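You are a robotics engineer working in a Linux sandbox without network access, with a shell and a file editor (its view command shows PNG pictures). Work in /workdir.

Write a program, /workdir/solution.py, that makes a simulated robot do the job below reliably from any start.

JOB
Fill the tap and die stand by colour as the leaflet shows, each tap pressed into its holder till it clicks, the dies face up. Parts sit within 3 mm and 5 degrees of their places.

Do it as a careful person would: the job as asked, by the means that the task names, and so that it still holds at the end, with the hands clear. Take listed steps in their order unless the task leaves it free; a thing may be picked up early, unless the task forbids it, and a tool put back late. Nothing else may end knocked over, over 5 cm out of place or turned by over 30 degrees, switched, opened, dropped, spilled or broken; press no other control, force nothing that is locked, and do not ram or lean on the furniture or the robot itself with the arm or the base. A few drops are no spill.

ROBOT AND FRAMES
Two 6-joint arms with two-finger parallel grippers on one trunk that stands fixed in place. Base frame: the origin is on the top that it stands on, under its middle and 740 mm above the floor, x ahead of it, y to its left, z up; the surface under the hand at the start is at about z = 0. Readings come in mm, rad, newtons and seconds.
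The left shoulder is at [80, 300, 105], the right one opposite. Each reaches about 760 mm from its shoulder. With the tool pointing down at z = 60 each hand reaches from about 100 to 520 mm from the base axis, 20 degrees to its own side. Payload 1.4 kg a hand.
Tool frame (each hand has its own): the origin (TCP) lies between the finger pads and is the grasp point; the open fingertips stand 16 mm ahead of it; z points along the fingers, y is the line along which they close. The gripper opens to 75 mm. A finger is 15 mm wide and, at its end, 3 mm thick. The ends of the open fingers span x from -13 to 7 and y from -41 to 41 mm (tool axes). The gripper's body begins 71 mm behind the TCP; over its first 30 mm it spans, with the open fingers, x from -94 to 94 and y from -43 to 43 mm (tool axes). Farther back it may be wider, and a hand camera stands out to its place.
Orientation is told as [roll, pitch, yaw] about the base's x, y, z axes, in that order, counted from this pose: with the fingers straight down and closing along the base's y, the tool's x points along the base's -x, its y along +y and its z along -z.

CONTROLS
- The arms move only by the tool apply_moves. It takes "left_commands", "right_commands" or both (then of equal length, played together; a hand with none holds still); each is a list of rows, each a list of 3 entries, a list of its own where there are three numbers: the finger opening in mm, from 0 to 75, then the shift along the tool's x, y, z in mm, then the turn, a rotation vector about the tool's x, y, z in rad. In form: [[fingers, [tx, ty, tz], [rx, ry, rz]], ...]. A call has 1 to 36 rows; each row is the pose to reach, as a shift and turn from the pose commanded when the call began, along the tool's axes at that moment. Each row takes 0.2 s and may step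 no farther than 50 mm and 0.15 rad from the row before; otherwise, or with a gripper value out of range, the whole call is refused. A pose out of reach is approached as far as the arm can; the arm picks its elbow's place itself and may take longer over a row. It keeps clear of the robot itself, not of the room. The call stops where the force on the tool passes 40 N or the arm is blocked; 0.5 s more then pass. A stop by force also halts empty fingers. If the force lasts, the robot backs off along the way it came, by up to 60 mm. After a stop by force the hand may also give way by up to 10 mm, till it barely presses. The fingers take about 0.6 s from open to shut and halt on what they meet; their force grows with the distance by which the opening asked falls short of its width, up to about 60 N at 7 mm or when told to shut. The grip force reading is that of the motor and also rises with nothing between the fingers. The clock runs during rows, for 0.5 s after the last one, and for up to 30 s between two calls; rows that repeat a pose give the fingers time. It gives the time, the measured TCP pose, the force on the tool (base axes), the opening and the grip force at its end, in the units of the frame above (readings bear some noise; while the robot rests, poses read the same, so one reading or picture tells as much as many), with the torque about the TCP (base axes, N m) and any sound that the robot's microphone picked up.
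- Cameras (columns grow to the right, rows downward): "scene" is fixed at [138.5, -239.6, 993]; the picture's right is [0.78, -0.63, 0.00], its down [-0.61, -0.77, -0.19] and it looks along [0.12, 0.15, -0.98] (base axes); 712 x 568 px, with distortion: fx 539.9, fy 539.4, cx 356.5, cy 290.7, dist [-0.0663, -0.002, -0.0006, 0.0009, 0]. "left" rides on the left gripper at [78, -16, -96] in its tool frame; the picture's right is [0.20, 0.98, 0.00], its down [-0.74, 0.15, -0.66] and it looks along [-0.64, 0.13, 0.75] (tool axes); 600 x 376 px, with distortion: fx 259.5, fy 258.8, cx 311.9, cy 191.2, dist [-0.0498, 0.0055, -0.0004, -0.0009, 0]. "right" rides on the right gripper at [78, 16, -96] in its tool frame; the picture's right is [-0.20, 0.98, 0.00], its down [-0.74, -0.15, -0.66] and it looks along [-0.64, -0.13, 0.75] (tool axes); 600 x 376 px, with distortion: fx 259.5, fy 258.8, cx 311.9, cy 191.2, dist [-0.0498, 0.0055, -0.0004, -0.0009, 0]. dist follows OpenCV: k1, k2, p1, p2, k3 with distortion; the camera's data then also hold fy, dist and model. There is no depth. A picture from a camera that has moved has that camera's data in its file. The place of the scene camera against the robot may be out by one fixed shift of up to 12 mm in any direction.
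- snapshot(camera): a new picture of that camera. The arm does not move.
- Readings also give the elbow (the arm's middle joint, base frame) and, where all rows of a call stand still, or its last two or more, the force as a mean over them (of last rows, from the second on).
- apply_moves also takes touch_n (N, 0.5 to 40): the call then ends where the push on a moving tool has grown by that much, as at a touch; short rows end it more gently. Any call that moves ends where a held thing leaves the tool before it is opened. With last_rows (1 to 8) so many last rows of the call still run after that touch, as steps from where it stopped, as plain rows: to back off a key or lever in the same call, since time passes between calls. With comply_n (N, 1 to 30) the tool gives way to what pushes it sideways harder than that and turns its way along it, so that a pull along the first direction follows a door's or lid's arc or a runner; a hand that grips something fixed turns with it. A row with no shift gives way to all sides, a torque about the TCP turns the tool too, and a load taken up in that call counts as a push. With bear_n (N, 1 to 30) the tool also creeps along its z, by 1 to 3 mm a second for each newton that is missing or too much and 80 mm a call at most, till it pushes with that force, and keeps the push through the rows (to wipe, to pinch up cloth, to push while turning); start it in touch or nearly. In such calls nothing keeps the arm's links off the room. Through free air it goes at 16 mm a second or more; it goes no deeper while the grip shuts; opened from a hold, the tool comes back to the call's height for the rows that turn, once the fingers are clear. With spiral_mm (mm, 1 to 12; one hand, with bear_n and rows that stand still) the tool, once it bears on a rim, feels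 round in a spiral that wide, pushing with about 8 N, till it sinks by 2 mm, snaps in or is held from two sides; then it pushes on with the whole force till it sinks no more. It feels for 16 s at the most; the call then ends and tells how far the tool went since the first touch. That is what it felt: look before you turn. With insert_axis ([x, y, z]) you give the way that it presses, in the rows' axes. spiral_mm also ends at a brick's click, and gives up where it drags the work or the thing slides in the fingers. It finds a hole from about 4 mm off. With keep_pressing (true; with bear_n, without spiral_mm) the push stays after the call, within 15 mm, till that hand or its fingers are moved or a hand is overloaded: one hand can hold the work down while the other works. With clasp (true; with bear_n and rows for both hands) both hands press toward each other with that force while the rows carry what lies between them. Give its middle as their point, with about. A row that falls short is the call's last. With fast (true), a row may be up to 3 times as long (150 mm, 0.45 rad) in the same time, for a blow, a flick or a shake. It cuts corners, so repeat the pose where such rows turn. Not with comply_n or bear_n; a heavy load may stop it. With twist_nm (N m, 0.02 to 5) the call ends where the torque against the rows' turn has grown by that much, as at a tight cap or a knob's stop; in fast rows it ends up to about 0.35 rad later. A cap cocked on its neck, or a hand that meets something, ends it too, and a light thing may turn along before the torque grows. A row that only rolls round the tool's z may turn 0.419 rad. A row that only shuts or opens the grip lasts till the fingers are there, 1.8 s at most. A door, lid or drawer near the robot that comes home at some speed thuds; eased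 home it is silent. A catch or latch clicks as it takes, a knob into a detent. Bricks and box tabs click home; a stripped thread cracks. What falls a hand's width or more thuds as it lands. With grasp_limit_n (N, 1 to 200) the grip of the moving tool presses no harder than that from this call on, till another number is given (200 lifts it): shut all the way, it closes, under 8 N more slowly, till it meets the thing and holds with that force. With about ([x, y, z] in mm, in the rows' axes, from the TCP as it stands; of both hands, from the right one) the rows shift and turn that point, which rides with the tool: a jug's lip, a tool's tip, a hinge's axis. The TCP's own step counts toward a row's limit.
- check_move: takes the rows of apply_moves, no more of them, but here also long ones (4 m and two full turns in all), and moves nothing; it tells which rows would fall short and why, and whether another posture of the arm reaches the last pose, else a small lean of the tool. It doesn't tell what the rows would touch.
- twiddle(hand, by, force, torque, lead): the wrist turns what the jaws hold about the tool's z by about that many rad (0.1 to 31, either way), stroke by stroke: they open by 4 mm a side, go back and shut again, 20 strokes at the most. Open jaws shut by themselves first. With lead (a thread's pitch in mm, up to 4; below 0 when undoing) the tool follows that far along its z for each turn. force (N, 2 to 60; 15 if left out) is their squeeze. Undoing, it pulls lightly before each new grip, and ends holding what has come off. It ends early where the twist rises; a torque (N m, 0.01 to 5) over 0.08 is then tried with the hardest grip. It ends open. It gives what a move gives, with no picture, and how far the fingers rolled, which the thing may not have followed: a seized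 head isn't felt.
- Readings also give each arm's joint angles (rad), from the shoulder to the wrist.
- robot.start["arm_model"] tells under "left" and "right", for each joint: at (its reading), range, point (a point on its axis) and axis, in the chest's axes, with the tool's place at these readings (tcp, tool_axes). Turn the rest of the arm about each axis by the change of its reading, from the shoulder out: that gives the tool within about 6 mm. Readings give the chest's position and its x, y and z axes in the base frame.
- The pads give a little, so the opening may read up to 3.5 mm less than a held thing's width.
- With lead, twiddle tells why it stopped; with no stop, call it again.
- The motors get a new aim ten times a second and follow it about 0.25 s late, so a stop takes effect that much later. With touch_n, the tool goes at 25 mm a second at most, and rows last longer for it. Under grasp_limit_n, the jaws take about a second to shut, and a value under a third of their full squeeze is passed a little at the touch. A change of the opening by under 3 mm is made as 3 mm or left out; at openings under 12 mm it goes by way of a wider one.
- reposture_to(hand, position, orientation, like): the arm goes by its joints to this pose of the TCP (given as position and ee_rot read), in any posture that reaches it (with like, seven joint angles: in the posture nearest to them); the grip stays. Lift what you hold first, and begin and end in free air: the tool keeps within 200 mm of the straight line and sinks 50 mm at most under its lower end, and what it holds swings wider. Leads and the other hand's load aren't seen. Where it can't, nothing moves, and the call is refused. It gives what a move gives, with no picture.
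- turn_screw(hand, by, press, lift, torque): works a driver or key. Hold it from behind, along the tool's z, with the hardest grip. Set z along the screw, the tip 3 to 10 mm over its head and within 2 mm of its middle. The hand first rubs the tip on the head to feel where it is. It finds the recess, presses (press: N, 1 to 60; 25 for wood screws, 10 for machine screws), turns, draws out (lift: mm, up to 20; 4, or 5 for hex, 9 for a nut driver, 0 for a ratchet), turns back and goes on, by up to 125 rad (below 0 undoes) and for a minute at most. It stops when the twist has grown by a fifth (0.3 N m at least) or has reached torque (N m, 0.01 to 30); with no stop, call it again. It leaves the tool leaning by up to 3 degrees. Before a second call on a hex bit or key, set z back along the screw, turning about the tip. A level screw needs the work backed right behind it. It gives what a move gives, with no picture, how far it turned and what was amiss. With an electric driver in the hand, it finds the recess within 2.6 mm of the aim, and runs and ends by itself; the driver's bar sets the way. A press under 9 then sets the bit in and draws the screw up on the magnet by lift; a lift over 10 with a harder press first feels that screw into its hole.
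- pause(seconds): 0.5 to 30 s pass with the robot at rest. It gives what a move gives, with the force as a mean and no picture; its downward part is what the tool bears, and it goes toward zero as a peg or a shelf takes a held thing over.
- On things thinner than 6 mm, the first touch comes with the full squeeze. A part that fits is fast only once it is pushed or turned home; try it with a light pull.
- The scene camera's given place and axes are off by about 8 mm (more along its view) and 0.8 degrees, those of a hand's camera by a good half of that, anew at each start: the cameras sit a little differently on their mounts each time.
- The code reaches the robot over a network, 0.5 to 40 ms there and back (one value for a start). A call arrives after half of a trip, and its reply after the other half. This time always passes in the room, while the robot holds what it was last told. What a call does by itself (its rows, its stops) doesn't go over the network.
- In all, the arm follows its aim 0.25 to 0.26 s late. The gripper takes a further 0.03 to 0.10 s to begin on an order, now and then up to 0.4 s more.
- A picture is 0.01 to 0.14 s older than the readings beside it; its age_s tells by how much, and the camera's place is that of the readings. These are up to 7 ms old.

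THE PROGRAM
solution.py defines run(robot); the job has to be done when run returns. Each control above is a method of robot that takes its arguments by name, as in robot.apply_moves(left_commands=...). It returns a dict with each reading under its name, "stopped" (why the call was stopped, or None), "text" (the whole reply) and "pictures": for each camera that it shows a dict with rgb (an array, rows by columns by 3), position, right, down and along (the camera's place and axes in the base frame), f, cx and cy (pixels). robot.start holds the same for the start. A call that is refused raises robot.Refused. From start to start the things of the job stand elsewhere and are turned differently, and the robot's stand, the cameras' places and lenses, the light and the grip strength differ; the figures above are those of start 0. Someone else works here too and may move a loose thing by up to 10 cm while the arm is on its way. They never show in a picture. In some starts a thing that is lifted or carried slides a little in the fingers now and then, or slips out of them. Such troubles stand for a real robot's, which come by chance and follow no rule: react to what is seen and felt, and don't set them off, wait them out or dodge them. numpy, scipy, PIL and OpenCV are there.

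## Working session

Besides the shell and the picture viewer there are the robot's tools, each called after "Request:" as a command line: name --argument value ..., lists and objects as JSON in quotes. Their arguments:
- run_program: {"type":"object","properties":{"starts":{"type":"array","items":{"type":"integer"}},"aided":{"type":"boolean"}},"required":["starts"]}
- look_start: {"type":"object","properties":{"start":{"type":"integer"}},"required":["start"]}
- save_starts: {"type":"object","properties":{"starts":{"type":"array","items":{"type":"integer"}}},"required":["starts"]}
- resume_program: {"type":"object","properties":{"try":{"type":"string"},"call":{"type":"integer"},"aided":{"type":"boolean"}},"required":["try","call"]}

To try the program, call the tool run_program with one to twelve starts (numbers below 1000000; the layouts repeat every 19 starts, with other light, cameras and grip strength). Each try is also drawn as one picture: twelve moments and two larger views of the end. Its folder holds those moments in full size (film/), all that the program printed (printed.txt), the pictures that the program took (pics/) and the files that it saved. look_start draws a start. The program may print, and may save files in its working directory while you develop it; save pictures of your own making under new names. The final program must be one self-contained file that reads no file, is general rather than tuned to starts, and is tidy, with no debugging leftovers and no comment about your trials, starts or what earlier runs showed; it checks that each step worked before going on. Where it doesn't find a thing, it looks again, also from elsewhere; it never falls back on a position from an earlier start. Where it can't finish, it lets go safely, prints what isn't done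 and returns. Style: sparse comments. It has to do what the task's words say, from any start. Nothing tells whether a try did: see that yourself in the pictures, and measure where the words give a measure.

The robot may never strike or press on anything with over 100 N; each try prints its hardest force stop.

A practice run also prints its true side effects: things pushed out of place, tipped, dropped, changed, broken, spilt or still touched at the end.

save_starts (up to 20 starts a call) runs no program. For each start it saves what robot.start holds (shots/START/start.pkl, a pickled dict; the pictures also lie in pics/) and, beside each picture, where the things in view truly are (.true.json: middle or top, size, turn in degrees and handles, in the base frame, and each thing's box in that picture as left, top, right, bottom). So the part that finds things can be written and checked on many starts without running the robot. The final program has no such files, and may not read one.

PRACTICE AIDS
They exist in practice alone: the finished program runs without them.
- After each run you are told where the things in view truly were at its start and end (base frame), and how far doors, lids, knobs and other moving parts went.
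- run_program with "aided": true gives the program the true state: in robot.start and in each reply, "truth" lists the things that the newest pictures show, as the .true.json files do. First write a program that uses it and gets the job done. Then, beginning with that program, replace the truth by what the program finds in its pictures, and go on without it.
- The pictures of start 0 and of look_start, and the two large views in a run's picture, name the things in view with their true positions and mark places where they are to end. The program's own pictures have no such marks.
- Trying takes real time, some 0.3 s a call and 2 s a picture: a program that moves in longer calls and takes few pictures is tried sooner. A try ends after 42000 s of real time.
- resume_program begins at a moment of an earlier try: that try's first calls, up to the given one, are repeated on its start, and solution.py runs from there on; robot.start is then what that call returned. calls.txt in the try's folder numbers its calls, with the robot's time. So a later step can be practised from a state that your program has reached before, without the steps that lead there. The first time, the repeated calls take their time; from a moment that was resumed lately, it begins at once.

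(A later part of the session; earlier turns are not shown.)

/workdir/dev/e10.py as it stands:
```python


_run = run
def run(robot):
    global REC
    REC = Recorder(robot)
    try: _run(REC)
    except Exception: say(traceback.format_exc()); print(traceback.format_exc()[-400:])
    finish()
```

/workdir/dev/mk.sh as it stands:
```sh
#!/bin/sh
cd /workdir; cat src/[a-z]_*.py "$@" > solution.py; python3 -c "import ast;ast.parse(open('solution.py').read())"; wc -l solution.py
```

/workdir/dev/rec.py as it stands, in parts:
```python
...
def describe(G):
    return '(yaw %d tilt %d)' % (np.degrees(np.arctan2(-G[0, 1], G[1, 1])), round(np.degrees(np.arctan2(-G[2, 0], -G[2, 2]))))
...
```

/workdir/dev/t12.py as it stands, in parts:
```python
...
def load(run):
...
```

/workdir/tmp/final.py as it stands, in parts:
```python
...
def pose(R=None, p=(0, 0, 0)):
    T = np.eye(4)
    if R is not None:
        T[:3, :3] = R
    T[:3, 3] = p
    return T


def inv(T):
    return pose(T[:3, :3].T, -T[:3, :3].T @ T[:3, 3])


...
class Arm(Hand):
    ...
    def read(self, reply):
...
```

View /workdir/tmp/a.png

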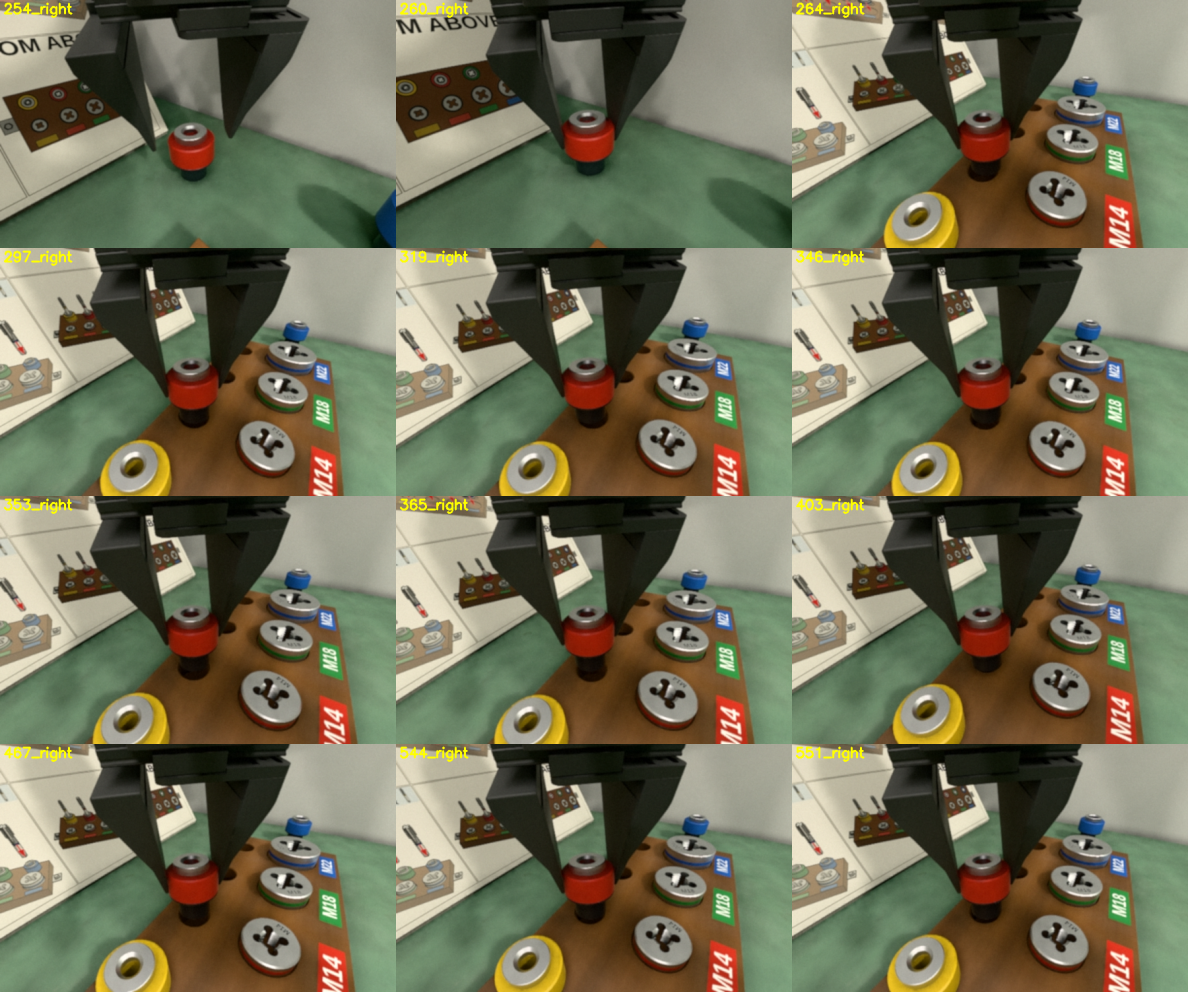

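```bash
cd /workdir; cat > dev/p2c.py <<'E'
import sys,glob,os
run='/workdir/runs/'+sys.argv[1]
pics=sorted(int(os.path.basename(f).split('_')[0]) for f in glob.glob(run+'/pics/*.png'))[3:]
calls=[l.split() for l in open(run+'/calls.txt') if l[0].isdigit()]
snaps=[int(c[0]) for c in calls if c[-1]=='snapshot']
m=dict(zip(snaps,pics)); lo,hi=int(sys.argv[2]),int(sys.argv[3])
a=[c for c,p in m.items() if p>=lo][0]; b=[c for c,p in m.items() if p<=hi][-1]
t={int(c[0]):float(c[1]) for c in calls}
print(' '.join(('\n%d=pic%d'%(i,m[i]) if i in m else '%.1f'%(t[i]-t[i-1])) for i in range(a,b+1)))
E
python3 dev/p2c.py 061_start715 250 571 | tr '\n' '|'; cat > solution.py <<'E'
def run(robot):
    r = robot.snapshot(camera="right")
    for t in r.get("truth") or robot.start.get("truth"):
        if t["name"] in ("red tap holder", "yellow tap holder"): print({k: v for k, v in t.items() if k != "box"})
    print({k: v for k, v in robot.start.items() if k.startswith("right") or k == "stopped"})
E
```

```text
|226=pic250 6.1 |228=pic252 1.7 |230=pic254 1.4 1.1 0.9 |234=pic258 2.0 |236=pic260 1.4 5.4 |239=pic264 1.2 1.0 0.9 |243=pic268 1.3 0.9 0.9 1.3 0.9 1.0 |250=pic275 1.3 0.9 0.9 1.0 0.9 |256=pic282 1.4 0.9 0.9 1.4 0.9 0.9 |263=pic289 1.3 0.9 1.0 1.3 0.9 0.9 |270=pic297 1.5 0.9 0.9 1.0 |275=pic302 1.3 0.9 0.9 |279=pic306 1.5 1.0 0.9 1.3 0.9 0.9 |286=pic313 1.4 0.9 |289=pic316 1.5 |291=pic319 1.4 0.9 0.9 1.4 0.9 0.9 |298=pic326 1.3 0.9 0.9 0.9 |303=pic331 1.4 0.9 0.9 1.3 0.9 1.0 |310=pic338 1.4 0.9 |313=pic342 1.6 1.6 1.3 |317=pic346 1.5 |319=pic348 1.3 0.9 1.0 0.9 |324=pic353 1.3 |326=pic355 1.3 1.0 1.3 1.3 1.5 1.3 0.9 1.2 |335=pic365 1.5 0.9 0.9 |339=pic369 1.3 0.9 0.9 |343=pic373 1.4 1.0 0.9 1.3 0.9 0.9 |350=pic380 1.4 0.9 0.9 0.9 0.9 |356=pic387 1.5 0.9 0.9 1.3 0.9 1.0 |363=pic394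 1.2 0.9 0.9 1.0 0.9 |369=pic400 1.3 0.9 |372=pic403 1.4 0.9 0.9 1.3 0.9 1.0 |379=pic411 1.4 0.9 |382=pic414 1.3 1.0 0.9 1.3 0.9 0.9 |389=pic421 1.4 0.9 0.9 1.1 1.0 |395=pic427 1.3 0.9 0.9 1.3 1.0 0.9 |402=pic434 1.4 |404=pic437 1.4 1.0 0.9 1.3 0.9 0.9 |411=pic444 1.4 0.9 0.9 0.9 0.9 |417=pic450 1.3 0.9 1.0 1.3 0.9 0.9 1.5 1.6 |426=pic459 1.3 0.9 1.0 |430=pic464 1.3 0.9 |433=pic467 1.5 1.0 1.3 1.3 1.5 1.5 1.0 1.1 |442=pic476 1.3 0.9 0.9 0.9 |447=pic481 1.5 0.9 0.9 1.3 0.9 0.9 |454=pic488 1.3 1.0 |457=pic492 1.3 0.9 1.0 1.3 0.9 0.9 |464=pic499 1.4 0.9 0.9 |468=pic503 1.4 0.9 0.9 1.3 0.9 1.0 |475=pic510 1.3 0.9 1.0 0.9 1.0 0.9 |482=pic517 1.5 0.9 0.9 0.9 0.9 |488=pic524 1.5 0.9 0.9 1.3 0.9 1.0 |495=pic531 1.2 0.9 1.0 |499=pic535 1.2 0.9 1.0 1.3 0.9 0.9 |506=pic542 1.5 |508=pic544 1.3 1.0 0.9 |512=pic548 1.4 0.9 |515=pic551 1.3 1.0 0.9 1.3 0.9 0.9 |522=pic559 1.3 1.0 |525=pic562 1.3 1.0 0.9 1.3 0.9 0.9 1.6 9.9 |534=pic571|
```

```bash
cd /workdir; cp solution.py dev/probe.py; sh dev/mk.sh dev/rec.py dev/e10.py; cat dev/q.sh
```

```text
2459 solution.py
#!/bin/sh
# run from to
awk -v a=${2:-0} -v b=${3:-99999} '$1>=a && $1<=b' /workdir/runs/$1/notes.txt | grep -v "pulse\|seated?\| stand \|witness\|press\|sink\|lower\|  holder\|ERR\| miss \|locate" | sed 's/  */ /g; s/np.float64//g; s/array//g' | cut -c1-120
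```

Request:
run_program --starts '[715,498]' --aided true

```text
start 715: the program ran to its end; ended at 605 s after 588 calls; force stops 0; side effects: none; picture: runs/062_start715/film.png
truly, at the start (base frame, mm): yellow tap holder middle [221.0, -611.0, 23.0], turned 133.0 degrees; yellow banded die middle [528.0, -105.0, 6.0], turned -128.0 degrees; red tap holder middle [484.0, -591.0, 23.0], turned 113.0 degrees; red banded die middle [286.0, -110.0, 7.0], turned 42.0 degrees; green tap holder middle [125.0, -453.0, 23.0], turned -135.0 degrees; green banded die middle [404.0, -111.0, 9.0], turned -94.0 degrees; blue banded die middle [149.0, -135.0, 11.0], turned -131.0 degrees; yellow ringed tap middle [400.0, -197.0, 49.0], turned -92.0 degrees; red ringed tap middle [270.0, -192.0, 54.0], turned -92.0 degrees; green ringed tap middle [465.0, -199.0, 61.0], turned -92.0 degrees; blue ringed tap middle [335.0, -194.0, 64.0], turned -92.0 degrees; knurled nut middle [357.0, 228.0, 86.0], turned -90.0 degrees; pipe guide middle [357.0, 183.0, 77.0], turned -90.0 degrees; die head cover middle [357.0, 183.0, 71.0], turned -90.0 degrees; draining block middle [368.0, -196.0, 14.0], turned -92.0 degrees; chaser middle [381.0, 159.0, 45.0], turned -45.0 degrees
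truly, at the end (base frame, mm): yellow tap holder middle [407.0, -300.0, 29.0], turned -148.0 degrees; yellow banded die middle [348.0, -300.0, 27.0], turned -150.0 degrees; red tap holder middle [407.0, -365.0, 29.0], turned 100.0 degrees; red banded die middle [347.0, -365.0, 29.0], turned -24.0 degrees; green tap holder middle [407.0, -432.0, 29.0], turned -74.0 degrees; green banded die middle [347.0, -432.0, 31.0], turned -136.0 degrees; blue tap holder middle [407.0, -504.0, 29.0], turned 150.0 degrees; blue banded die middle [347.0, -504.0, 33.0], turned 128.0 degrees; yellow ringed tap middle [407.0, -300.0, 72.0], turned -155.0 degrees; red ringed tap middle [407.0, -365.0, 77.0], turned -106.0 degrees; green ringed tap middle [407.0, -432.0, 84.0], turned -128.0 degrees; blue ringed tap middle [407.0, -504.0, 87.0], turned -148.0 degrees; die head cover middle [357.0, 183.0, 71.0], turned -90.0 degrees; draining block middle [368.0, -195.0, 14.0], turned -92.0 degrees; gear kit board middle [362.0, 618.0, 14.0], turned -90.0 degrees; scrap tray middle [357.0, 11.0, 15.0], turned -90.0 degrees
All dies, holders and taps are in place.
real time 765

start 498: the program ran to its end; ended at 758 s after 760 calls; force stops 0; side effects: none; picture: runs/062_start498/film.png
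truly, at the start (base frame, mm): yellow tap holder middle [348.0, -346.0, 23.0], turned 85.0 degrees; yellow banded die middle [475.0, 206.0, 6.0], turned -50.0 degrees; red tap holder middle [584.0, -370.0, 23.0], turned 114.0 degrees; red banded die middle [252.0, 82.0, 7.0], turned -82.0 degrees; green tap holder middle [192.0, -276.0, 23.0], turned -133.0 degrees; green banded die middle [419.0, 140.0, 9.0], turned -90.0 degrees; blue tap holder middle [275.0, -386.0, 23.0], turned -150.0 degrees; blue banded die middle [175.0, -10.0, 11.0], turned -58.0 degrees; yellow ringed tap middle [448.0, 65.0, 49.0], turned -94.0 degrees; red ringed tap middle [318.0, 74.0, 54.0], turned -94.0 degrees; green ringed tap middle [513.0, 61.0, 61.0], turned -94.0 degrees; blue ringed tap middle [383.0, 70.0, 64.0], turned -94.0 degrees; knurled nut middle [357.0, 388.0, 86.0], turned -90.0 degrees; scrap tray middle [357.0, 261.0, 15.0], turned -90.0 degrees; chaser middle [333.0, 409.0, 45.0], turned -135.0 degrees; pipe guide middle [357.0, 433.0, 77.0], turned -90.0 degrees
truly, at the end (base frame, mm): yellow tap holder middle [407.0, -50.0, 29.0], turned 108.0 degrees; yellow banded die middle [347.0, -50.0, 27.0], turned -101.0 degrees; red tap holder middle [407.0, -115.0, 29.0], turned -149.0 degrees; red banded die middle [347.0, -115.0, 29.0], turned 163.0 degrees; green tap holder middle [406.0, -182.0, 29.0], turned -135.0 degrees; green banded die middle [347.0, -182.0, 31.0], turned -55.0 degrees; blue tap holder middle [407.0, -254.0, 29.0], turned 108.0 degrees; blue banded die middle [347.0, -254.0, 33.0], turned -120.0 degrees; yellow ringed tap middle [407.0, -50.0, 72.0], turned -107.0 degrees; red ringed tap middle [407.0, -115.0, 77.0], turned -131.0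 degrees; green ringed tap middle [406.0, -182.0, 84.0], turned -101.0 degrees; blue ringed tap middle [407.0, -254.0, 87.0], turned -136.0 degrees; scrap tray middle [357.0, 261.0, 15.0], turned -90.0 degrees; draining block middle [417.0, 68.0, 14.0], turned -94.0 degrees; die head leaflet middle [666.0, 378.0, 133.0], turned -90.0 degrees
All dies, holders and taps are in place.
real time 967
```

```bash
cd /workdir; cp dev/probe.py solution.py; cat > dev/t114.py <<'E'
exec(open('/workdir/dev/lib.py').read())
for f in sorted(glob.glob('/workdir/runs/061_start715/pics/*_right.json')):
    n=int(os.path.basename(f)[:3])
    if 254<=n<=571:
        j=json.load(open(f)); R=np.c_[j['right'],j['down'],j['along']]
        Rc=np.c_[[-0.20, 0.98, 0.00],[-0.74, -0.15, -0.66],[-0.64, -0.13, 0.75]]
        Rc=Rotation.from_matrix(Rc).as_matrix(); R=Rotation.from_matrix(R).as_matrix()
        T=pose(R,j['position'])@inv(pose(Rc,[78,16,-96]))
        print(n,T[:3,3].round(1),describe(T),round(np.degrees(np.arctan2(-T[2,0],-T[2,2])),1),round(np.degrees(np.arcsin(T[2,1])),1),end=' | ')
E
python3 dev/t114.py; awk '/red holder right/{f=1} f{print} /seated\? red holder/{if(f)exit}' runs/062_start715/notes.txt | sed 's/  */ /g' | cut -c1-170
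```

```text
254 [ 473.  -591.3   60.9] (yaw -35 tilt 22) 22.3 -0.5 | 258 [ 480.2 -595.8   45.6] (yaw -35 tilt 23) 22.7 -0.5 | 260 [ 480.3 -595.8   45.7] (yaw -35 tilt 23) 22.7 -0.4 | 264 [ 403.9 -364.1   77.6] (yaw -46 tilt 20) 19.8 0.3 | 268 [ 407.5 -364.6   75.9] (yaw -46 tilt 17) 16.9 0.1 | 275 [ 406.7 -363.3   75.4] (yaw -46 tilt 16) 15.6 -0.8 | 282 [ 408.9 -363.1   74.6] (yaw -46 tilt 16) 15.8 -0.5 | 289 [ 407.4 -363.7   72.6] (yaw -46 tilt 15) 14.7 -1.3 | 297 [ 408.8 -364.7   76.7] (yaw -46 tilt 14) 14.1 -1.8 | 302 [ 407.7 -366.2   74.9] (yaw -46 tilt 16) 16.1 0.2 | 306 [ 408.2 -365.2   75.1] (yaw -46 tilt 16) 15.8 0.6 | 313 [ 406.4 -363.7   72.9] (yaw -46 tilt 14) 14.5 -0.5 | 316 [ 409.9 -363.6   75.8] (yaw -46 tilt 15) 15.4 0.4 | 319 [ 410.  -363.1   75.7] (yaw -46 tilt 15) 15.2 0.6 | 326 [ 408.8 -363.8   74.8] (yaw -46 tilt 14) 14.0 -0.7 | 331 [ 406.6 -364.6   75. ] (yaw -46 tilt 16) 16.1 0.5 | 338 [ 405.7 -365.3   75.1] (yaw -46 tilt 15) 15.0 -0.3 | 342 [ 406.3 -363.1   74.7] (yaw -46 tilt 15) 14.7 0.2 | 346 [ 407.3 -363.7   79. ] (yaw -46 tilt 15) 15.3 -0.1 | 348 [ 408.9 -366.1   74.4] (yaw -46 tilt 16) 16.2 0.7 | 353 [ 409.6 -367.7   74.5] (yaw -46 tilt 17) 17.1 0.1 | 355 [ 409.1 -365.8   74.6] (yaw -46 tilt 17) 16.6 0.5 | 365 [ 408.7 -366.5   79. ] (yaw -46 tilt 18) 18.1 1.4 | 369 [ 406.8 -363.4   74. ] (yaw -46 tilt 16) 16.0 0.5 | 373 [ 407.9 -363.9   74.2] (yaw -46 tilt 16) 16.3 0.6 | 380 [ 408.  -364.1   77. ] (yaw -46 tilt 15) 14.9 -0.5 | 387 [ 408.3 -364.2   74.3] (yaw -46 tilt 15) 14.7 -0.7 | 394 [ 408.6 -364.1   74.5] (yaw -46 tilt 14) 13.7 -1.5 | 400 [ 406.7 -361.7   75.3] (yaw -47 tilt 16) 16.0 0.5 | 403 [ 406.8 -363.    73.6] (yaw -47 tilt 16) 15.9 0.4 | 411 [ 406.2 -362.5   74.2] (yaw -47 tilt 15) 14.9 -0.5 | 414 [ 408.9 -365.4   73.5] (yaw -47 tilt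 16) 15.9 -0.6 | 421 [ 409.7 -365.9   76.1] (yaw -47 tilt 15) 14.8 -1.6 | 427 [ 409.  -363.3   74.9] (yaw -47 tilt 16) 16.4 0.4 | 434 [ 408.  -363.8   75. ] (yaw -47 tilt 15) 14.9 -0.7 | 437 [ 407.5 -364.7   74.6] (yaw -47 tilt 15) 15.1 -1.2 | 444 [ 407.2 -364.9   74.9] (yaw -47 tilt 14) 13.8 -2.1 | 450 [ 405.8 -362.2   74.4] (yaw -47 tilt 16) 15.7 0.4 | 459 [ 408.  -363.6   80.3] (yaw -46 tilt 16) 15.6 0.4 | 464 [ 409.2 -368.8   74.8] (yaw -46 tilt 16) 16.2 -0.1 | 467 [ 409.7 -367.3   74.7] (yaw -46 tilt 16) 16.1 0.1 | 476 [ 410.8 -367.9   78. ] (yaw -46 tilt 17) 17.4 0.9 | 481 [ 407.9 -364.6   75.2] (yaw -46 tilt 16) 16.0 0.6 | 488 [ 405.2 -363.9   76. ] (yaw -46 tilt 15) 14.8 -0.3 | 492 [ 408.7 -364.1   75.6] (yaw -46 tilt 15) 15.4 0.3 | 499 [ 406.1 -364.1   75.5] (yaw -46 tilt 14) 14.2 -0.5 | 503 [ 407.9 -363.6   75. ] (yaw -46 tilt 14) 14.3 -0.1 | 510 [ 407.  -362.9   74.5] (yaw -46 tilt 13) 13.1 -0.9 | 517 [ 407.7 -366.6   74.2] (yaw -46 tilt 16) 16.0 0.2 | 524 [ 408.5 -365.4   74.3] (yaw -46 tilt 16) 16.1 0.3 | 531 [ 407.  -364.9   74.4] (yaw -46 tilt 15) 14.8 -0.5 | 535 [ 409.4 -363.8   74. ] (yaw -45 tilt 15) 14.9 0.2 | 542 [ 409.6 -364.9   75.4] (yaw -46 tilt 14) 13.6 -0.8 | 544 [ 406.9 -365.9   77. ] (yaw -45 tilt 16) 15.9 0.6 | 548 [ 406.6 -366.4   74.6] (yaw -45 tilt 16) 16.1 -0.2 | 551 [ 406.9 -364.7   74.5] (yaw -45 tilt 16) 15.8 0.3 | 559 [ 407.7 -364.4   75. ] (yaw -45 tilt 15) 14.6 -0.5 | 562 [ 406.8 -362.1   74. ] (yaw -45 tilt 14) 13.9 -0.2 | 571 [140.5 -84.5  59.9] (yaw 58 tilt 16) 16.1 0.7 |  265 red holder right (yaw -35 tilt 20) 6.0 [ 395.2 -364.1 6. ] None
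 267 spot 0.96 86 [-2. 0.1 -0.3]
 269 spot 0.93 84 [-1.3 -0.2 -1.2]
 269 at grasp [ 7.1 -4.6 -13. ]
 271 pulse [-2.2 -1.3 -4.2] [ 0. 0. 12.7 -8.9 12.9 0. ] [-1.9 0.8 9.8 -8.8 12. 1.4]
 272 spot 0.93 71 [-0.3 1.1 -0.1]
 272 at grasp [0.9 2.5 0.7]
 273 gap 37.2 50.1
 274 in hand 0.97 37 [-0.3 -0.1 -0.1] [ 0.5 -9.9 -0.2]
 277 in hand 0.66 24 [-0.7 0.2 0.7] [-7.6 -6.6 2.8]
 277 stand 0.89 97 [ 0.4 -0.6 0.9]
 277 ERR [12. -0.6 -2. ] rim [ 395.7 -364.6 26.9]
 277 miss [3.5 0.3 0. ] -1.6 tilt 1.4
 278 pulse [ 3.5 0.3 -0.3] [ 0. 4.9 0. -12.2 -3.9 0. ] [ -0.8 2.3 1.7 -14.1 0.4 0.8]
 279 pulse [ 0.2 1.1 -0.2] [ 0. 0. 0. 0. -5.4 0. ] [-1.5 -0. -0.2 0.3 -5.1 0.3]
 280 pulse [ 0.1 0.6 -0.2] [ 0. 0. 0. 0. -2.7 0. ] [-1.1 0.2 -0. -0.2 -0.3 -0.4]
 281 pulse [ 0.2 0.9 -0.1] [ 0. 0. 0. 0. -4.3 0. ] [ 0.4 -0. -0.2 -0.6 -3.5 0. ]
 282 in hand 0.7 26 [-0.7 0.2 0.8] [-6.7 -6.1 2.5]
 282 stand 0.92 107 [-0.5 -1.3 -0.1]
 282 ERR [11.6 0.3 -1.2] rim [ 394.7 -365.4 25.9]
 282 miss [-1.1 -0.8 0. ] -1.86 tilt 1.2
 283 pulse [-1.1 -0.8 -0.4] [0. 4.5 0. 3.2 4.6 0. ] [ 0.8 6.5 -0.5 3.9 3.6 1. ]
 284 pulse [-0.1 -0.6 0. ] [0. 0. 0. 0. 2.7 0. ] [-0.5 -0.1 0.2 -0.6 7.3 -0.9]
 285 pulse [0.1 1.2 0. ] [ 0. 0. 0. 0. -5.5 0. ] [-1.3 0.6 -1.3 0.3 -9. -0.5]
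 286 in hand 0.71 26 [-0.6 0.1 0.5] [-7.2 -9.4 2.6]
 286 stand 0.9 101 [-0.6 -1.7 0.3]
 286 ERR [11.5 0.8 -1.2] rim [ 394.7 -365.8 26.3]
 286 miss [-0.4 -0.6 0. ] 0.53 tilt 1.5
 287 lower -5 [-0. 0.3 -6.3]
 288 lower -9 [ -0. 0.4 -10.3]
 289 sink 12 [ 0.4 0.9 -14.1] [3.4, -0.2, -1.7] False
 290 sink 19 [ 0.1 0.8 -19.2] [-0.6, 1.7, 2.7] False
 291 sink 24 [ 0.2 0.5 -19.4] [0.7, 1.7, 8.0] False
 294 TRUE red tap holder [407.0, -365.0, 29.0] tilt 0 [6.0, 52.0]
 295 seated? red holder 0.9 69 0.86 1.0 0.7
```

Request:
resume_program --try "061_start715" --call 270 --aided true

```text
start 715: the program ran to its end; ended at 315 s after 1 calls; force stops 0; side effects: tr holder14 is still touched; picture: runs/063_start715/film.png
truly, at the start (base frame, mm): yellow tap holder middle [221.0, -611.0, 23.0], turned 133.0 degrees; yellow banded die middle [528.0, -105.0, 6.0], turned -128.0 degrees; red tap holder middle [484.0, -591.0, 23.0], turned 113.0 degrees; red banded die middle [286.0, -110.0, 7.0], turned 42.0 degrees; green tap holder middle [125.0, -453.0, 23.0], turned -135.0 degrees; green banded die middle [404.0, -111.0, 9.0], turned -94.0 degrees; blue banded die middle [149.0, -135.0, 11.0], turned -131.0 degrees; yellow ringed tap middle [400.0, -197.0, 49.0], turned -92.0 degrees; red ringed tap middle [270.0, -192.0, 54.0], turned -92.0 degrees; green ringed tap middle [465.0, -199.0, 61.0], turned -92.0 degrees; blue ringed tap middle [335.0, -194.0, 64.0], turned -92.0 degrees; knurled nut middle [357.0, 228.0, 86.0], turned -90.0 degrees; pipe guide middle [357.0, 183.0, 77.0], turned -90.0 degrees; die head cover middle [357.0, 183.0, 71.0], turned -90.0 degrees; draining block middle [368.0, -196.0, 14.0], turned -92.0 degrees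; chaser middle [381.0, 159.0, 45.0], turned -45.0 degrees
truly, at the end (base frame, mm): yellow tap holder middle [407.0, -300.0, 29.0], turned 93.0 degrees; yellow banded die middle [347.0, -300.0, 27.0], turned -151.0 degrees; red tap holder middle [407.0, -363.0, 56.0], turned 101.0 degrees; red banded die middle [347.0, -365.0, 29.0], turned -24.0 degrees; green tap holder middle [125.0, -453.0, 23.0], turned -135.0 degrees; green banded die middle [347.0, -432.0, 31.0], turned -149.0 degrees; blue tap holder middle [347.0, -615.0, 23.0], turned 85.0 degrees; blue banded die middle [347.0, -504.0, 33.0], turned 128.0 degrees; yellow ringed tap middle [400.0, -197.0, 49.0], turned -92.0 degrees; red ringed tap middle [270.0, -192.0, 54.0], turned -92.0 degrees; green ringed tap middle [465.0, -199.0, 61.0], turned -92.0 degrees; blue ringed tap middle [335.0, -194.0, 64.0], turned -92.0 degrees; knurled nut middle [357.0, 228.0, 86.0], turned -90.0 degrees; draining block middle [368.0, -196.0, 14.0], turned -92.0 degrees; pipe guide middle [357.0, 183.0, 77.0], turned -90.0 degrees; die head cover middle [357.0, 183.0, 71.0], turned -90.0 degrees
{'name': 'yellow tap holder', 'centre': [407.0, -300.0, 29.0], 'size': [38.0, 38.0, 46.0], 'yaw': 93.0, 'tilt': 0, 'foot_top_z': [6.0, 52.0]}
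{'name': 'red tap holder', 'centre': [407.0, -363.0, 56.0], 'size': [38.0, 38.0, 46.0], 'yaw': 101.0, 'tilt': 9, 'foot_top_z': [29.0, 83.0]}
{'stopped': None, 'right_position': [408.7, -365.7, 75.4], 'right_ee_rot': [-0.033, -0.246, -0.808], 'right_force': [-0.5, 0.3, -4.3], 'right_wrist_torque': [0.01, -0.04, -0.04], 'right_finger_gap': 37.0, 'right_gripper_force': 50.2, 'right_joint angles': [-0.178, 0.297, 0.0, 1.663, 1.0, 1.742, 0.62], 'right_elbow': [155.0, -317.2, 358.0]}
```

```bash
cd /workdir; sed -n 1,213p src/b_vision.py
```

```text
# ---------------------------------------------------------------- pictures

YELLOW, RED, GREEN, BLUE, TABLE, WOOD, STEEL, LIGHT = range(8)
STEPS = 256


def ramp(x, a, b):
    return np.clip((x - a) / (b - a), 0, 1)


def colour_maps(rgb):
    """Per pixel, how much it looks like each material, after white balance."""
    log, value = np.log(rgb + 8), rgb.max(2)
    rg, gb = log[..., 0] - log[..., 1], log[..., 1] - log[..., 2]
    neutral = (np.abs(rg) < 0.16) & (np.abs(gb - 0.05) < 0.17) & (gb - rg < 0.3) & (value > 80) & (value < 245)
    cast = (np.median(rg[neutral]), np.median(gb[neutral])) if neutral.sum() > 1000 else (0, 0.06)
    rg, gb, lit = rg - float(cast[0]), gb - float(cast[1]), ramp(value, 14, 28)
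    yellow = ramp(gb - 1.4 * np.abs(rg), 0.1, 0.8)
    red = ramp(rg - 0.45 * np.maximum(gb, 0), 0.05, 0.55)
    # In deep shade the bench is a deeper green.
    green = ramp(np.minimum(-rg, 1.5 * gb) - 0.25 * ramp(value, 70, 38), 0.4, 0.9)
    blue = ramp(-rg - gb - 2 * np.maximum(gb, 0), 0.15, 0.9)
    table = ramp(np.minimum(-rg, 2 * gb), 0.06, 0.16) * (1 - green)
    wood = ramp(np.minimum(rg, gb), 0.1, 0.27) * ramp(np.maximum(red, yellow), 0.8, 0.3)
    steel = ramp(np.hypot(rg, gb), 0.24, 0.08) * ramp(value, 45, 70)
    return np.array([packed(m * lit) for m in (yellow, red, green, blue, table, wood, steel)] + [packed(log.mean(2) * 1.5)])


def packed(image):
    """An image in 16 bits, since many are kept at once."""
    return (np.clip(image, 0, 255) * STEPS + 0.5).astype(np.uint16)


def sample(image, uv, smooth=cv2.INTER_LINEAR):
    shape = uv.shape[:-1]
    uv = np.clip(uv, -3e4, 3e4).astype(np.float32).reshape(-1, shape[-1], 2)
    out = cv2.remap(image, uv, None, smooth, borderMode=cv2.BORDER_REPLICATE)
    return out.reshape(shape + image.shape[2:]) * np.float32(1 / STEPS)


class View:
    """One picture with the pose of its camera."""

    def __init__(self, picture):
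        rgb = cv2.GaussianBlur(np.asarray(picture["rgb"], np.float32), (0, 0), 0.7)
        self.rgb, self.maps = packed(rgb), colour_maps(rgb)
        self.size = np.array(self.rgb.shape[1::-1])
        self.focal = np.array([picture["f"], picture.get("fy", picture["f"])], float)
        self.centre = np.array([picture["cx"], picture["cy"]], float)
        self.dist = np.array(picture.get("dist", np.zeros(5)), float)
        axes = np.array([picture["right"], picture["down"], picture["along"]], float).T
        self.T = pose(Rotation.from_matrix(axes).as_matrix(), picture["position"])
        self.open = np.ones(self.rgb.shape[:2], np.uint8)
        self.source, self.state = None, None

    @property
    def eye(self):
        return self.T[:3, 3]

    def project(self, P, T=None):
        T = self.T if T is None else T
        X = (np.asarray(P, float) - T[:3, 3]) @ T[:3, :3]
        z = np.maximum(X[..., 2], 1e-3)
        x, y = X[..., 0] / z, X[..., 1] / z
        r2 = np.minimum(x * x + y * y, 4)
        k1, k2, p1, p2, k3 = self.dist
        g = 1 + r2 * (k1 + r2 * (k2 + r2 * k3))
        return np.stack([x * g + 2 * p1 * x * y + p2 * (r2 + 2 * x * x),
                         y * g + 2 * p2 * x * y + p1 * (r2 + 2 * y * y)], -1) * self.focal + self.centre

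    def sees(self, uv, border=3):
        ok = ((uv >= border) & (uv < self.size - 1 - border)).all(-1)
        ij = np.where(ok[..., None], uv, 0).round().astype(int)
        return ok & (self.open[ij[..., 1], ij[..., 0]] > 0)

    def without(self, hulls):
        """The same picture with some convex bodies masked."""
        view = copy.copy(self)
        view.open = self.open.copy()
        for P in hulls:
            if ((P - self.eye) @ self.T[:3, 2]).min() > 30:
                cv2.fillConvexPoly(view.open, cv2.convexHull(self.project(P).round().astype(np.int32)), 0)
        return view

    def blobs(self, colour):
        """The ray to each patch of paint, scaled to a depth of 1, and the patch's area at that depth."""
        paint = (self.maps[colour] > 0.55 * STEPS) & (self.rgb.max(2) > 90 * STEPS * (colour == YELLOW)) & (self.open > 0)
        paint = cv2.morphologyEx(paint.astype(np.uint8), cv2.MORPH_CLOSE, np.ones((3, 3), np.uint8))
        stats, centres = cv2.connectedComponentsWithStats(paint)[2:]
        xy = cv2.undistortPoints((centres[:, None] - self.centre) / self.focal, np.eye(3), self.dist)[1:, 0]
        return zip(np.c_[xy, np.ones(len(xy))] @ self.T[:3, :3].T, stats[1:, cv2.CC_STAT_AREA] / self.focal.prod())

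    def kind_at(self, kind, uv):
        uv = np.clip(uv, 0, self.size - 1.001)
        uv[..., 1] += kind * self.size[1]
        return sample(self.maps.reshape(-1, self.size[0]), uv)

    def scale(self, p):
        """Pixels per millimetre at a point."""
        return self.focal[0] / max((p - self.eye) @ self.T[:3, 2], 20.0)


# ---------------------------------------------------------------- shapes

def edges(P, along, out, kind, side=1):
    """Rows of edge samples: point, tangent, outward way, material, and the side it lies on (0: any step in colour)."""
    rows = np.empty((len(P), 11))
    rows[:, :3], rows[:, 3:6], rows[:, 6:9], rows[:, 9], rows[:, 10] = P, along, out, kind, side
    return rows


def line(a, b, out, kind, n, side=1):
    a, b = np.array(a, float), np.array(b, float)
    f = 0.1 + 0.8 * np.arange(n)[:, None] / max(n - 1, 1)
    return edges(a + (b - a) * f, unit(b - a), out, kind, side)


@functools.cache
def spokes(n):
    a = (np.arange(n) + 0.5) * 2 * np.pi / n
    out = np.c_[np.cos(a), np.sin(a), np.zeros(n)]
    return out, cross(UP, out)


def circle(centre, r, kind, n, side=1):
    out, along = spokes(n)
    return edges(centre + r * out, along, out, kind, side)


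def rectangle(centre, hx, hy, kind, nx, ny):
    c = np.array(centre, float)
    return np.vstack([line(c + (s * hx, -hy, 0), c + (s * hx, hy, 0), (s, 0, 0), kind, ny) for s in (1, -1)]
                     + [line(c + (-hx, s * hy, 0), c + (hx, s * hy, 0), (0, s, 0), kind, nx) for s in (1, -1)])


def limbs(eye, r, z0, z1, kind, n):
    spread = np.arccos(min(r / max(np.hypot(eye[0], eye[1]), 1e-6), 1.0))
    if spread < 0.5:
        return np.zeros((0, 11))
    rows = []
    for a in np.arctan2(eye[1], eye[0]) + np.array([spread, -spread]):
        out = np.array([np.cos(a), np.sin(a), 0])
        rows.append(line(r * out + UP * z0, r * out + UP * z1, out, kind, n))
    return np.vstack(rows)


def facing(rows, eye):
    return ((eye - rows[:, :3]) * rows[:, 6:9]).sum(1) > 0


def blocked(P, eye, r, z0, z1):
    """Whether an upright cylinder lies between the points and the eye."""
    d = eye - P
    a, b = np.maximum((d[:, :2] ** 2).sum(1), 1e-9), (P[:, :2] * d[:, :2]).sum(1)
    disc = b * b - a * ((P[:, :2] ** 2).sum(1) - r * r)
    root = np.sqrt(np.maximum(disc, 0))
    dz = np.where(np.abs(d[:, 2]) < 1e-6, 1e-6, d[:, 2])
    t0, t1 = (z0 - P[:, 2]) / dz, (z1 - P[:, 2]) / dz
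    first = np.maximum(np.maximum((-b - root) / a, np.minimum(t0, t1)), 0)
    return (disc > 0) & (first < np.minimum(np.minimum((-b + root) / a, np.maximum(t0, t1)), 1))


def drum(eye, r, z0, z1, kind, n, m, side=1):
    """The silhouette of a cylinder."""
    rows = [limbs(eye, r, z0, z1, kind, m)]
    for z, way in ((z1, 1), (z0, -1)):
        rim = circle(UP * z, r, kind, n)
        rows.append(rim[facing(rim, eye) != ((eye[2] - z) * way > 0)])
        rows[-1][:, 8] = way
    rows = np.vstack(rows)
    rows[:, 10] = side
    return rows


def stripe(eye, r, z0, z1, kind, n):
    """Both edges of a painted band, where it faces the eye."""
    rows = []
    for z, way in ((z1, 1), (z0, -1)):
        rim = circle(UP * z, r, kind, n)
        rim = rim[(unit(eye - rim[:, :3]) * rim[:, 6:9]).sum(1) > 0.35]
        rim[:, 6:9] = UP * way
        rows.append(rim)
    return np.vstack(rows)


PAD = np.array([0.0, 0.0, 12.0])


def toe(tilt):
    """How far the fingertips reach below the pad's point."""
    return 4 * np.cos(tilt) + max(6 * np.sin(tilt), -11 * np.sin(tilt))


class Part:
    """A round part, with its origin in the middle of its foot."""

    def __init__(self, colour):
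        self.colour, self.name = colour, COLOURS[colour] + " " + type(self).__name__.lower()

    def grasp(self, T, R, waist=None):
        """The tool's pose, turned by R, that takes the part at T by its usual waist or by another."""
        tilt, held = np.arctan2(-R[2, 0], -R[2, 2]), R.T @ T[:3, :3]
        usual, bite = self.bite(T, tilt)
        p = at(T, UP * (self.height / 2 if endwise(held) else waist or usual))
        floor = Stand.height * (self.lowest(T) > 20) + abs(R[2, 1]) * (self.radius + 8)
        return pose(R, p + unit(UP - R[:, 1] * R[2, 1]) * (toe(tilt) - min(bite, p[2] - floor - 1)) - R @ PAD)

    def span(self, held):
        """The widest that the part is between the fingers."""
        return self.height + 16 * norm(held[::2, 2]) if endwise(held) else 2 * self.radius + 16 * abs(held[1, 2])
```

```bash
cd /workdir; sed -n 232,332p src/b_vision.py; sed -n '/^def exposed/,/^def spots/p' src/b_vision.py; cat dev/lib10.py | head -40
```

```text
    def painted_at(self, p, R, eye):
        """The pose, turned by R, at which the eye sees the middle of the paint at p."""
        rows = self.outline((eye - p) @ R + UP * self.mark)
        paint = rows[rows[:, 9] == self.colour, :3]
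        return pose(R, p - R @ (paint.mean(0) if len(paint) else UP * self.mark))

    def likeness(self, view, T):
        return 1.0

    def visible(self, rows, eye):
        rows = np.vstack(rows)
        for r, z0, z1 in self.solids:
            rows = rows[~blocked(rows[:, :3], eye, r - 0.5, z0 + 0.5, z1 - 0.5)]
        return rows


class Die(Part):
    rest, depth, sags, turn_step = 0.0, 4.0, (0.0, -np.pi / 2), 0.25

    def __init__(self, colour):
        super().__init__(colour)
        self.radius, self.height = ((15, 11), (19, 14), (22.5, 18), (27.5, 22))[colour]
        self.solids, self.mark, self.slim = [(self.radius, 0, self.height)], self.height / 2, self.radius
        self.weight, self.paint = 6.3e-5 * np.pi * self.radius ** 2 * self.height, 8 * self.radius
        self.spot = STEEL, self.height, np.array([0.65, 0.9, 1.15, 1.5]) * self.radius
        self.place = np.array([-17.5, Stand.COLUMNS[colour], Stand.height - self.depth])

    def bite(self, T, tilt):
        return self.mark, 8 if lying(T) else self.mark - max(5, 0.37 * self.height) + 2 * abs(tilt)

    def turned_over(self, T):
        return T @ pose(DOWN, UP * self.height)

    def lettering(self, view, T):
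        """How much dark lettering a picture shows round the face; the four holes cancel out."""
        P = spokes(144)[0][:, None] * np.linspace(0.5, 0.96, 24)[:, None] * self.radius + UP * self.height
        dark = cv2.morphologyEx(view.kind_at(LIGHT, view.project(at(T, P))), cv2.MORPH_BLACKHAT, np.ones((1, 13)))
        quarters = ndimage.uniform_filter1d(dark[:, 8:16].mean(1), 13, mode="wrap").reshape(4, 36)
        return quarters - np.median(quarters, 0)

    def outline(self, eye):
        r, middle = self.radius, self.height / 2
        way = np.sign(eye[2] - middle)
        far = circle(UP * (middle + way * (middle - 0.5)), r - 0.4, STEEL, 48)
        near = circle(UP * (middle + way * (middle - 1.0)), r, LIGHT, 48)
        band = stripe(eye, r + 0.1, middle - 2, middle + 2, self.colour, 32)
        if abs(eye[2] - middle) - middle > 0.22 * norm(eye):
            return np.vstack([far[~facing(far, eye)], near[facing(near, eye)], band])
        under = circle(UP * (middle - way * (middle - 0.7)), r - 0.3, LIGHT, 24, 0)
        return np.vstack([band, limbs(eye, r, middle - 2, middle + 2, self.colour, 4), under[facing(under, eye)]])


class Holder(Part):
    radius, slim, height, mark, weight, paint = 19.0, 19.0, 46.0, 30.0, 1.5, 700
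    rest, depth, sags, turn_step = 0.0, 20.0, (0.0, 0.3, -0.73, -np.pi / 2), 0.3
    solids = [(12.2, 0, 20), (18.9, 21, 38.5), (13, 38.5, 45.4)]

    def __init__(self, colour):
        super().__init__(colour)
        self.spot = colour, 28.0, (0, 17, 32, 45)
        self.place = np.array([42.5, Stand.COLUMNS[colour], Stand.height - self.depth])

    def bite(self, T, tilt):
        return self.mark, 6

    def outline(self, eye):
        nose, lip = drum(eye, 13, 41, 45.3, STEEL, 32, 0), circle(UP * 45.2, 13, LIGHT, 32)
        stub = drum(eye, 12.2, 0.5, 19, LIGHT, 24, 5, -1)
        sleeve = drum(eye, 18.95, 21.3, 38.4, self.colour, 40, 6)
        if eye[2] < 20:
            # The sleeve's underside is black.
            band = stripe(eye, 18.95, 21.3, 38.4, self.colour, 40)
            sleeve[sleeve[:, 2] < 22, 9:] = LIGHT, -1
            sleeve = np.vstack([sleeve, band[band[:, 2] < 22]])
            stub = stub[~blocked(stub[:, :3], 2 * stub[:, :3] - eye, *self.solids[1])]
        rows = [sleeve, nose[nose[:, 2] > 44], stub[stub[:, 2] < 18.5]]
        rows = self.visible(rows + [lip[facing(lip, eye) & (eye[2] > 46 + 0.4 * norm(eye))]], eye)
        # Between the fingers its top is shaded, so any step in colour has to do.
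        rows[(rows[:, 2] > 38) & (norm(eye - UP * self.mark) < 150), 10] = 0
        return rows


class Tap(Part):
    rest, depth, mark, sags, turn_step = 5.0, 24.0, 50.5, (0.02,), 0.17

    def __init__(self, colour):
        super().__init__(colour)
        self.radius, self.slim, self.height = ((5, 4.9, 88), (7, 5.5, 98), (8.5, 7, 112), (10.5, 7.9, 118))[colour]
        self.solids = [(self.slim, 0, self.height - 32), (self.radius, self.height - 32, self.height)]
        self.weight, self.paint = 7.5e-5 * np.pi * self.slim ** 2 * self.height, 11 * self.slim
        self.spot = colour, 55.0, (0, 4, 14, 24), 6
        self.place = np.array([42.5, Stand.COLUMNS[colour], Stand.height - Holder.depth + Holder.height - self.depth])
        self.ring = (47.2, 46.8, 48.2, 48.8)[colour]

    def bite(self, T, tilt):
        return 66 if lying(T) else self.height - 16, 9

    def span(self, held):
        on_shank = at(inv(held), PAD)[2] < self.height - 45
        return 2 * (self.slim if on_shank else self.radius)

def exposed(view, shape, T, others=()):
    rows = shape.outline(at(inv(T), view.eye))
    if lying(T):
        # Steel faces on edge mirror the bench.
        rows[(rows[:, 9] >= STEEL) & (rows[:, 10] > 0), 10] = 0
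    P = at(T, rows[:, :3])
    keep = view.sees(view.project(P))
    for other, where in others:
        aside = norm(cross(where[:3, 3] - T[:3, 3], unit(view.eye - T[:3, 3])))
        if isinstance(shape, Part) and aside > other.height + shape.height + 30:
            continue
        back = inv(where)
        for r, z0, z1 in other.solids:
            keep &= ~blocked(at(back, P), at(back, view.eye), r + 2, z0 - 1, z1 + 2)
    return rows[keep], keep.mean() if len(keep) else 0.0


def contrast(view, rows, p, n, step):
    """How well the pixels p separate each sample's material from its surroundings, 0 to 1."""
    kind, side = rows[:, 9].astype(int), rows[:, 10]
    inner, outer = p - step * n, p + step * n
    inside = view.kind_at(kind, inner)
    rise = side * (inside - view.kind_at(kind, outer))
    if not side.all() or YELLOW in kind:
        drop = np.log((sample(view.rgb, inner) + 8) / (sample(view.rgb, outer) + 8))
        # Shaded wood looks yellow too, but is darker than the paint.
        rise = np.where(kind == YELLOW, np.maximum(rise, inside * (drop[..., 1] - 0.1)), rise)
        rise = np.where(side, rise, 1.5 * norm(drop))
    return np.clip(rise, 0, 1)


def trace(view, T, rows, reach):
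    p, n = pixel_normals(view, T, rows)
    s = np.arange(-reach - 1, reach + 1.01, 0.5)
    G = p + n * s[:, None, None]
    colour = sample(view.rgb, G, cv2.INTER_CUBIC)
    change, s = colour[2:] - colour[:-2], s[1:-1]
    # Green paint differs from the green bench more in depth of colour than in brightness.
    slope = np.hypot(norm(change), change @ (1, -2, 1) * (rows[:, 9] == GREEN))
    fitting = contrast(view, rows, G[1:-1], n, 1.5)
    peak = (slope[1:-1] >= slope[:-2]) & (slope[1:-1] >= slope[2:])
    merit = (np.sqrt(slope) * fitting * np.exp(-0.5 * (s[:, None] / reach) ** 2))[1:-1] * peak
    j, i = merit.argmax(0) + 1, np.arange(len(p))
    a, b, c = slope[j - 1, i], slope[j, i], slope[j + 1, i]
    offset = s[j] + 0.25 * np.clip((a - c) / np.minimum(a - 2 * b + c, -1e-6), -1, 1)
    weight = ramp(fitting[j, i], 0.08, 0.3) * ramp(b, 2, 6) * (merit.max(0) > 0)
    return p + n * offset[:, None], n, weight


def scan(view, shape, T, shifts, others=()):
    """How well a picture shows a shape's edges, for each shift of its pose."""
    rows = exposed(view, shape, T, others)[0]
    if len(rows) < 8:
        return np.zeros(len(shifts))
    p = view.project(at(T, rows[:, :3]) + shifts[:, None])
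    return (np.sqrt(contrast(view, rows, p, pixel_normals(view, T, rows)[1], 2.0)) * view.sees(p)).mean(1)


def best_shift(view, shape, T, shifts, others=()):
    return shifted(T, shifts[np.argmax(scan(view, shape, T, shifts, others) - 0.03 * norm(shifts) / norm(shifts).max())])


def disc(radius, step):
    g = np.arange(-int(radius / step), int(radius / step) + 1) * step
    P = np.stack(np.meshgrid(g, g, [0.0]), -1).reshape(-1, 3)
    return P[np.linalg.norm(P, axis=1) <= radius]


class Fit:
    """Pose of a shape from its edges in a picture; spread is the prior's sigma in the shape's own axes."""

    def __init__(self, view, shape, T, spread, others=(), reaches=(5, 3, 2)):
        spread = np.asarray(spread, float)
        prior = np.linalg.inv(np.diag(spread ** 2) if spread.ndim == 1 else spread)
        start, x = T, np.zeros(6)
        self.T, self.info, self.support, self.count, self.shown = T, np.zeros((6, 6)), 0.0, 0, 0.0
        self.view, self.camera, self.shape = view, view.T, shape
        for reach in reaches:
            rows, self.shown = exposed(view, shape, self.T, others)
            if len(rows) < 8:
                self.support = self.count = 0.0
                return
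            q, n, w = trace(view, self.T, rows, reach)
            P, sigma = rows[:, :3], 0.4 * np.sqrt(max(len(rows) / 25, 1))
            for _ in range(4):
                p = view.project(at(self.T, P + 1e-4 * np.eye(4, 3, -1)[:, None]))
                e, slope = ((p[0] - q) * n).sum(1), ((p[1:] - p[0]) * n).sum(2).T * 1e4
                A = np.hstack([cross(P, slope), slope])
                k = w / (1 + (e / (0.25 * reach)) ** 2) / sigma ** 2
                self.info = A.T @ (A * k[:, None])
                x = x - np.linalg.solve(self.info + prior, A.T @ (k * e) + prior @ x)
                self.T = nudged(start, x)
            good = (np.abs(((view.project(at(self.T, P)) - q) * n).sum(1)) < 1.0) * w
            self.support, self.count = good.mean(), good.sum()


class Fingers:
    """Outline of the two fingers in the tool frame."""
    INNER = np.array([[6, 0, 16], [-4.7, 0, 16.2], [-14.2, 0, 6], [-21.9, 0, -4], [-31.7, 0, -18], [-41.8, 0, -32]])
    OUTER = np.array([[6, 2.6, 16], [6.7, 7, -11.5], [7.2, 19.2, -42]])
    SECTIONS = (14.5, -5, 3), (7, -13, 4), (-3, -21, 6), (-14, -29, 9), (-28, -43, 14), (-44, -66, 20), (-60, -95, 26)

    def __init__(self, gap):
        self.gap = gap

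    def outline(self, eye):
        rows = []
        for s in (1, -1):
            inner, outer = (V * (1, s, 1) + (0, s * self.gap / 2, 0) for V in (self.INNER, self.OUTER))
            rows += [line(a, b, (-1, -s, 1), LIGHT, n, -1) for a, b, n in zip(inner, inner[1:], (4, 5, 5, 6, 6))]
            rows += [line(a, b, (0, s, 0), LIGHT, n, -1) for a, b, n in zip(outer, outer[1:], (12, 18))]
            rows.append(line(inner[0], outer[0], UP, LIGHT, 2, -1))
        return np.vstack(rows)

    def hulls(self):
        tip = [(x, y, 16) for x in (6, -5) for y in (0, 2.6)]
        waist = [(x, y, -11.5) for x in (7, -28) for y in (0, 7)]
        root = [(x, y, z) for x, z in ((7, -42), (5, -54), (-15, -80), (-60, -55)) for y in (0, 26)]
        parts = [np.array(V) * (1, s, 1) + (0, s * self.gap / 2, 0) for V in (tip + waist, waist + root) for s in (1, -1)]
        wide = max(self.gap / 2 + 28, 52)
        return parts + [np.array([(x, y, z) for x in (-8, -90) for y in (-wide, wide) for z in (-60, -110)])]

    def balls(self):
        out = []
        for z, back, thick in self.SECTIONS:
            r = thick / 2
            for x in np.linspace(back + r, 7 - r, int((7 - back) / (r + 8)) + 1):
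                out += [(x, s * (self.gap / 2 + r), z, r) for s in (1, -1)]
        return out


# ---------------------------------------------------------------- searching a picture

FIELD = np.mgrid[-70:740:3, -720:460:3, 0:1].astype(float)[..., 0].transpose(1, 2, 0)


def annulus(inner, outer):
    g = np.arange(-int(outer / 3), int(outer / 3) + 1) * 3
    d = np.hypot(*np.meshgrid(g, g))
    K = ((d >= inner) & (d <= outer)).astype(np.float32)
    return K / K.sum()


def patches(view, kind, z, radii, lonely=1):
    """Over the bench at height z, how well the picture shows a patch of one material, of about the given size."""
    P = FIELD + UP * z
    uv, ahead = view.project(P), (P - view.eye) @ view.T[:3, 2]
    seen = view.sees(uv) & (ahead > 0.55 * norm(P - view.eye)) & (view.focal[0] > 0.4 * ahead)
    plan = sample(view.maps[kind], uv) * seen
    return cv2.filter2D(plan, -1, annulus(*radii[:2])) - lonely * cv2.filter2D(plan, -1, annulus(*radii[2:]))


def peaks(score, places, count, allowed):
    i, j = np.nonzero((score >= cv2.dilate(score, np.ones((9, 9)))) & allowed)
    out = []
    for p in places[i, j][np.argsort(-score[i, j])]:
        if len(out) < count and all(norm(p - o) > 20 for o in out):
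            out.append(p)
    return out


def spots(view, kind, z, radii, lonely=1, count=3, allowed=True):
exec(open('/workdir/dev/lib9.py').read())
class R0:
    def __init__(s,n): s.start=pickle.load(open('/workdir/shots/%d/start.pkl'%(n%19),'rb'))
def pics(run):
    return sorted((int(os.path.basename(f).split('_')[0]),os.path.basename(f).split('_')[1][:-4]) for f in glob.glob('/workdir/runs/%s/pics/*.png'%run))
def old_bench(run):
    """bench after a replayed survey"""
    b=Bench(R0(int(run.split('start')[1]))); P=[p for p in pics(run) if p[0]>0][:24]; it=iter(P)
    def picture(arm=None):
        n,name=next(it); assert name==(arm.side if arm else 'scene'),(n,name)
        v=old_view(b,run,n)
        if arm:
            v.gap=arm.opening; way=np.sign(v.state[0]-arm.q); arm.q=v.state[0]; arm.way=way; v.state=(arm.q,way); arm.gap=arm.opening
        v.arms=[(o,o.posture,o.gap) for o in b.arms if o is not arm]
        return b.aimed(v)
    b.picture=picture
    for a in b.arms: a.run=lambda c:None
    b.survey()
    return b
def at_pic(b,run,n,gap=75):
    v=old_view(b,run,n); v.gap=gap
    if v.source is not b.scene: v.source.q,v.source.way,v.source.gap=v.state[0],np.zeros(6),gap
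    return b.aimed(v)
```

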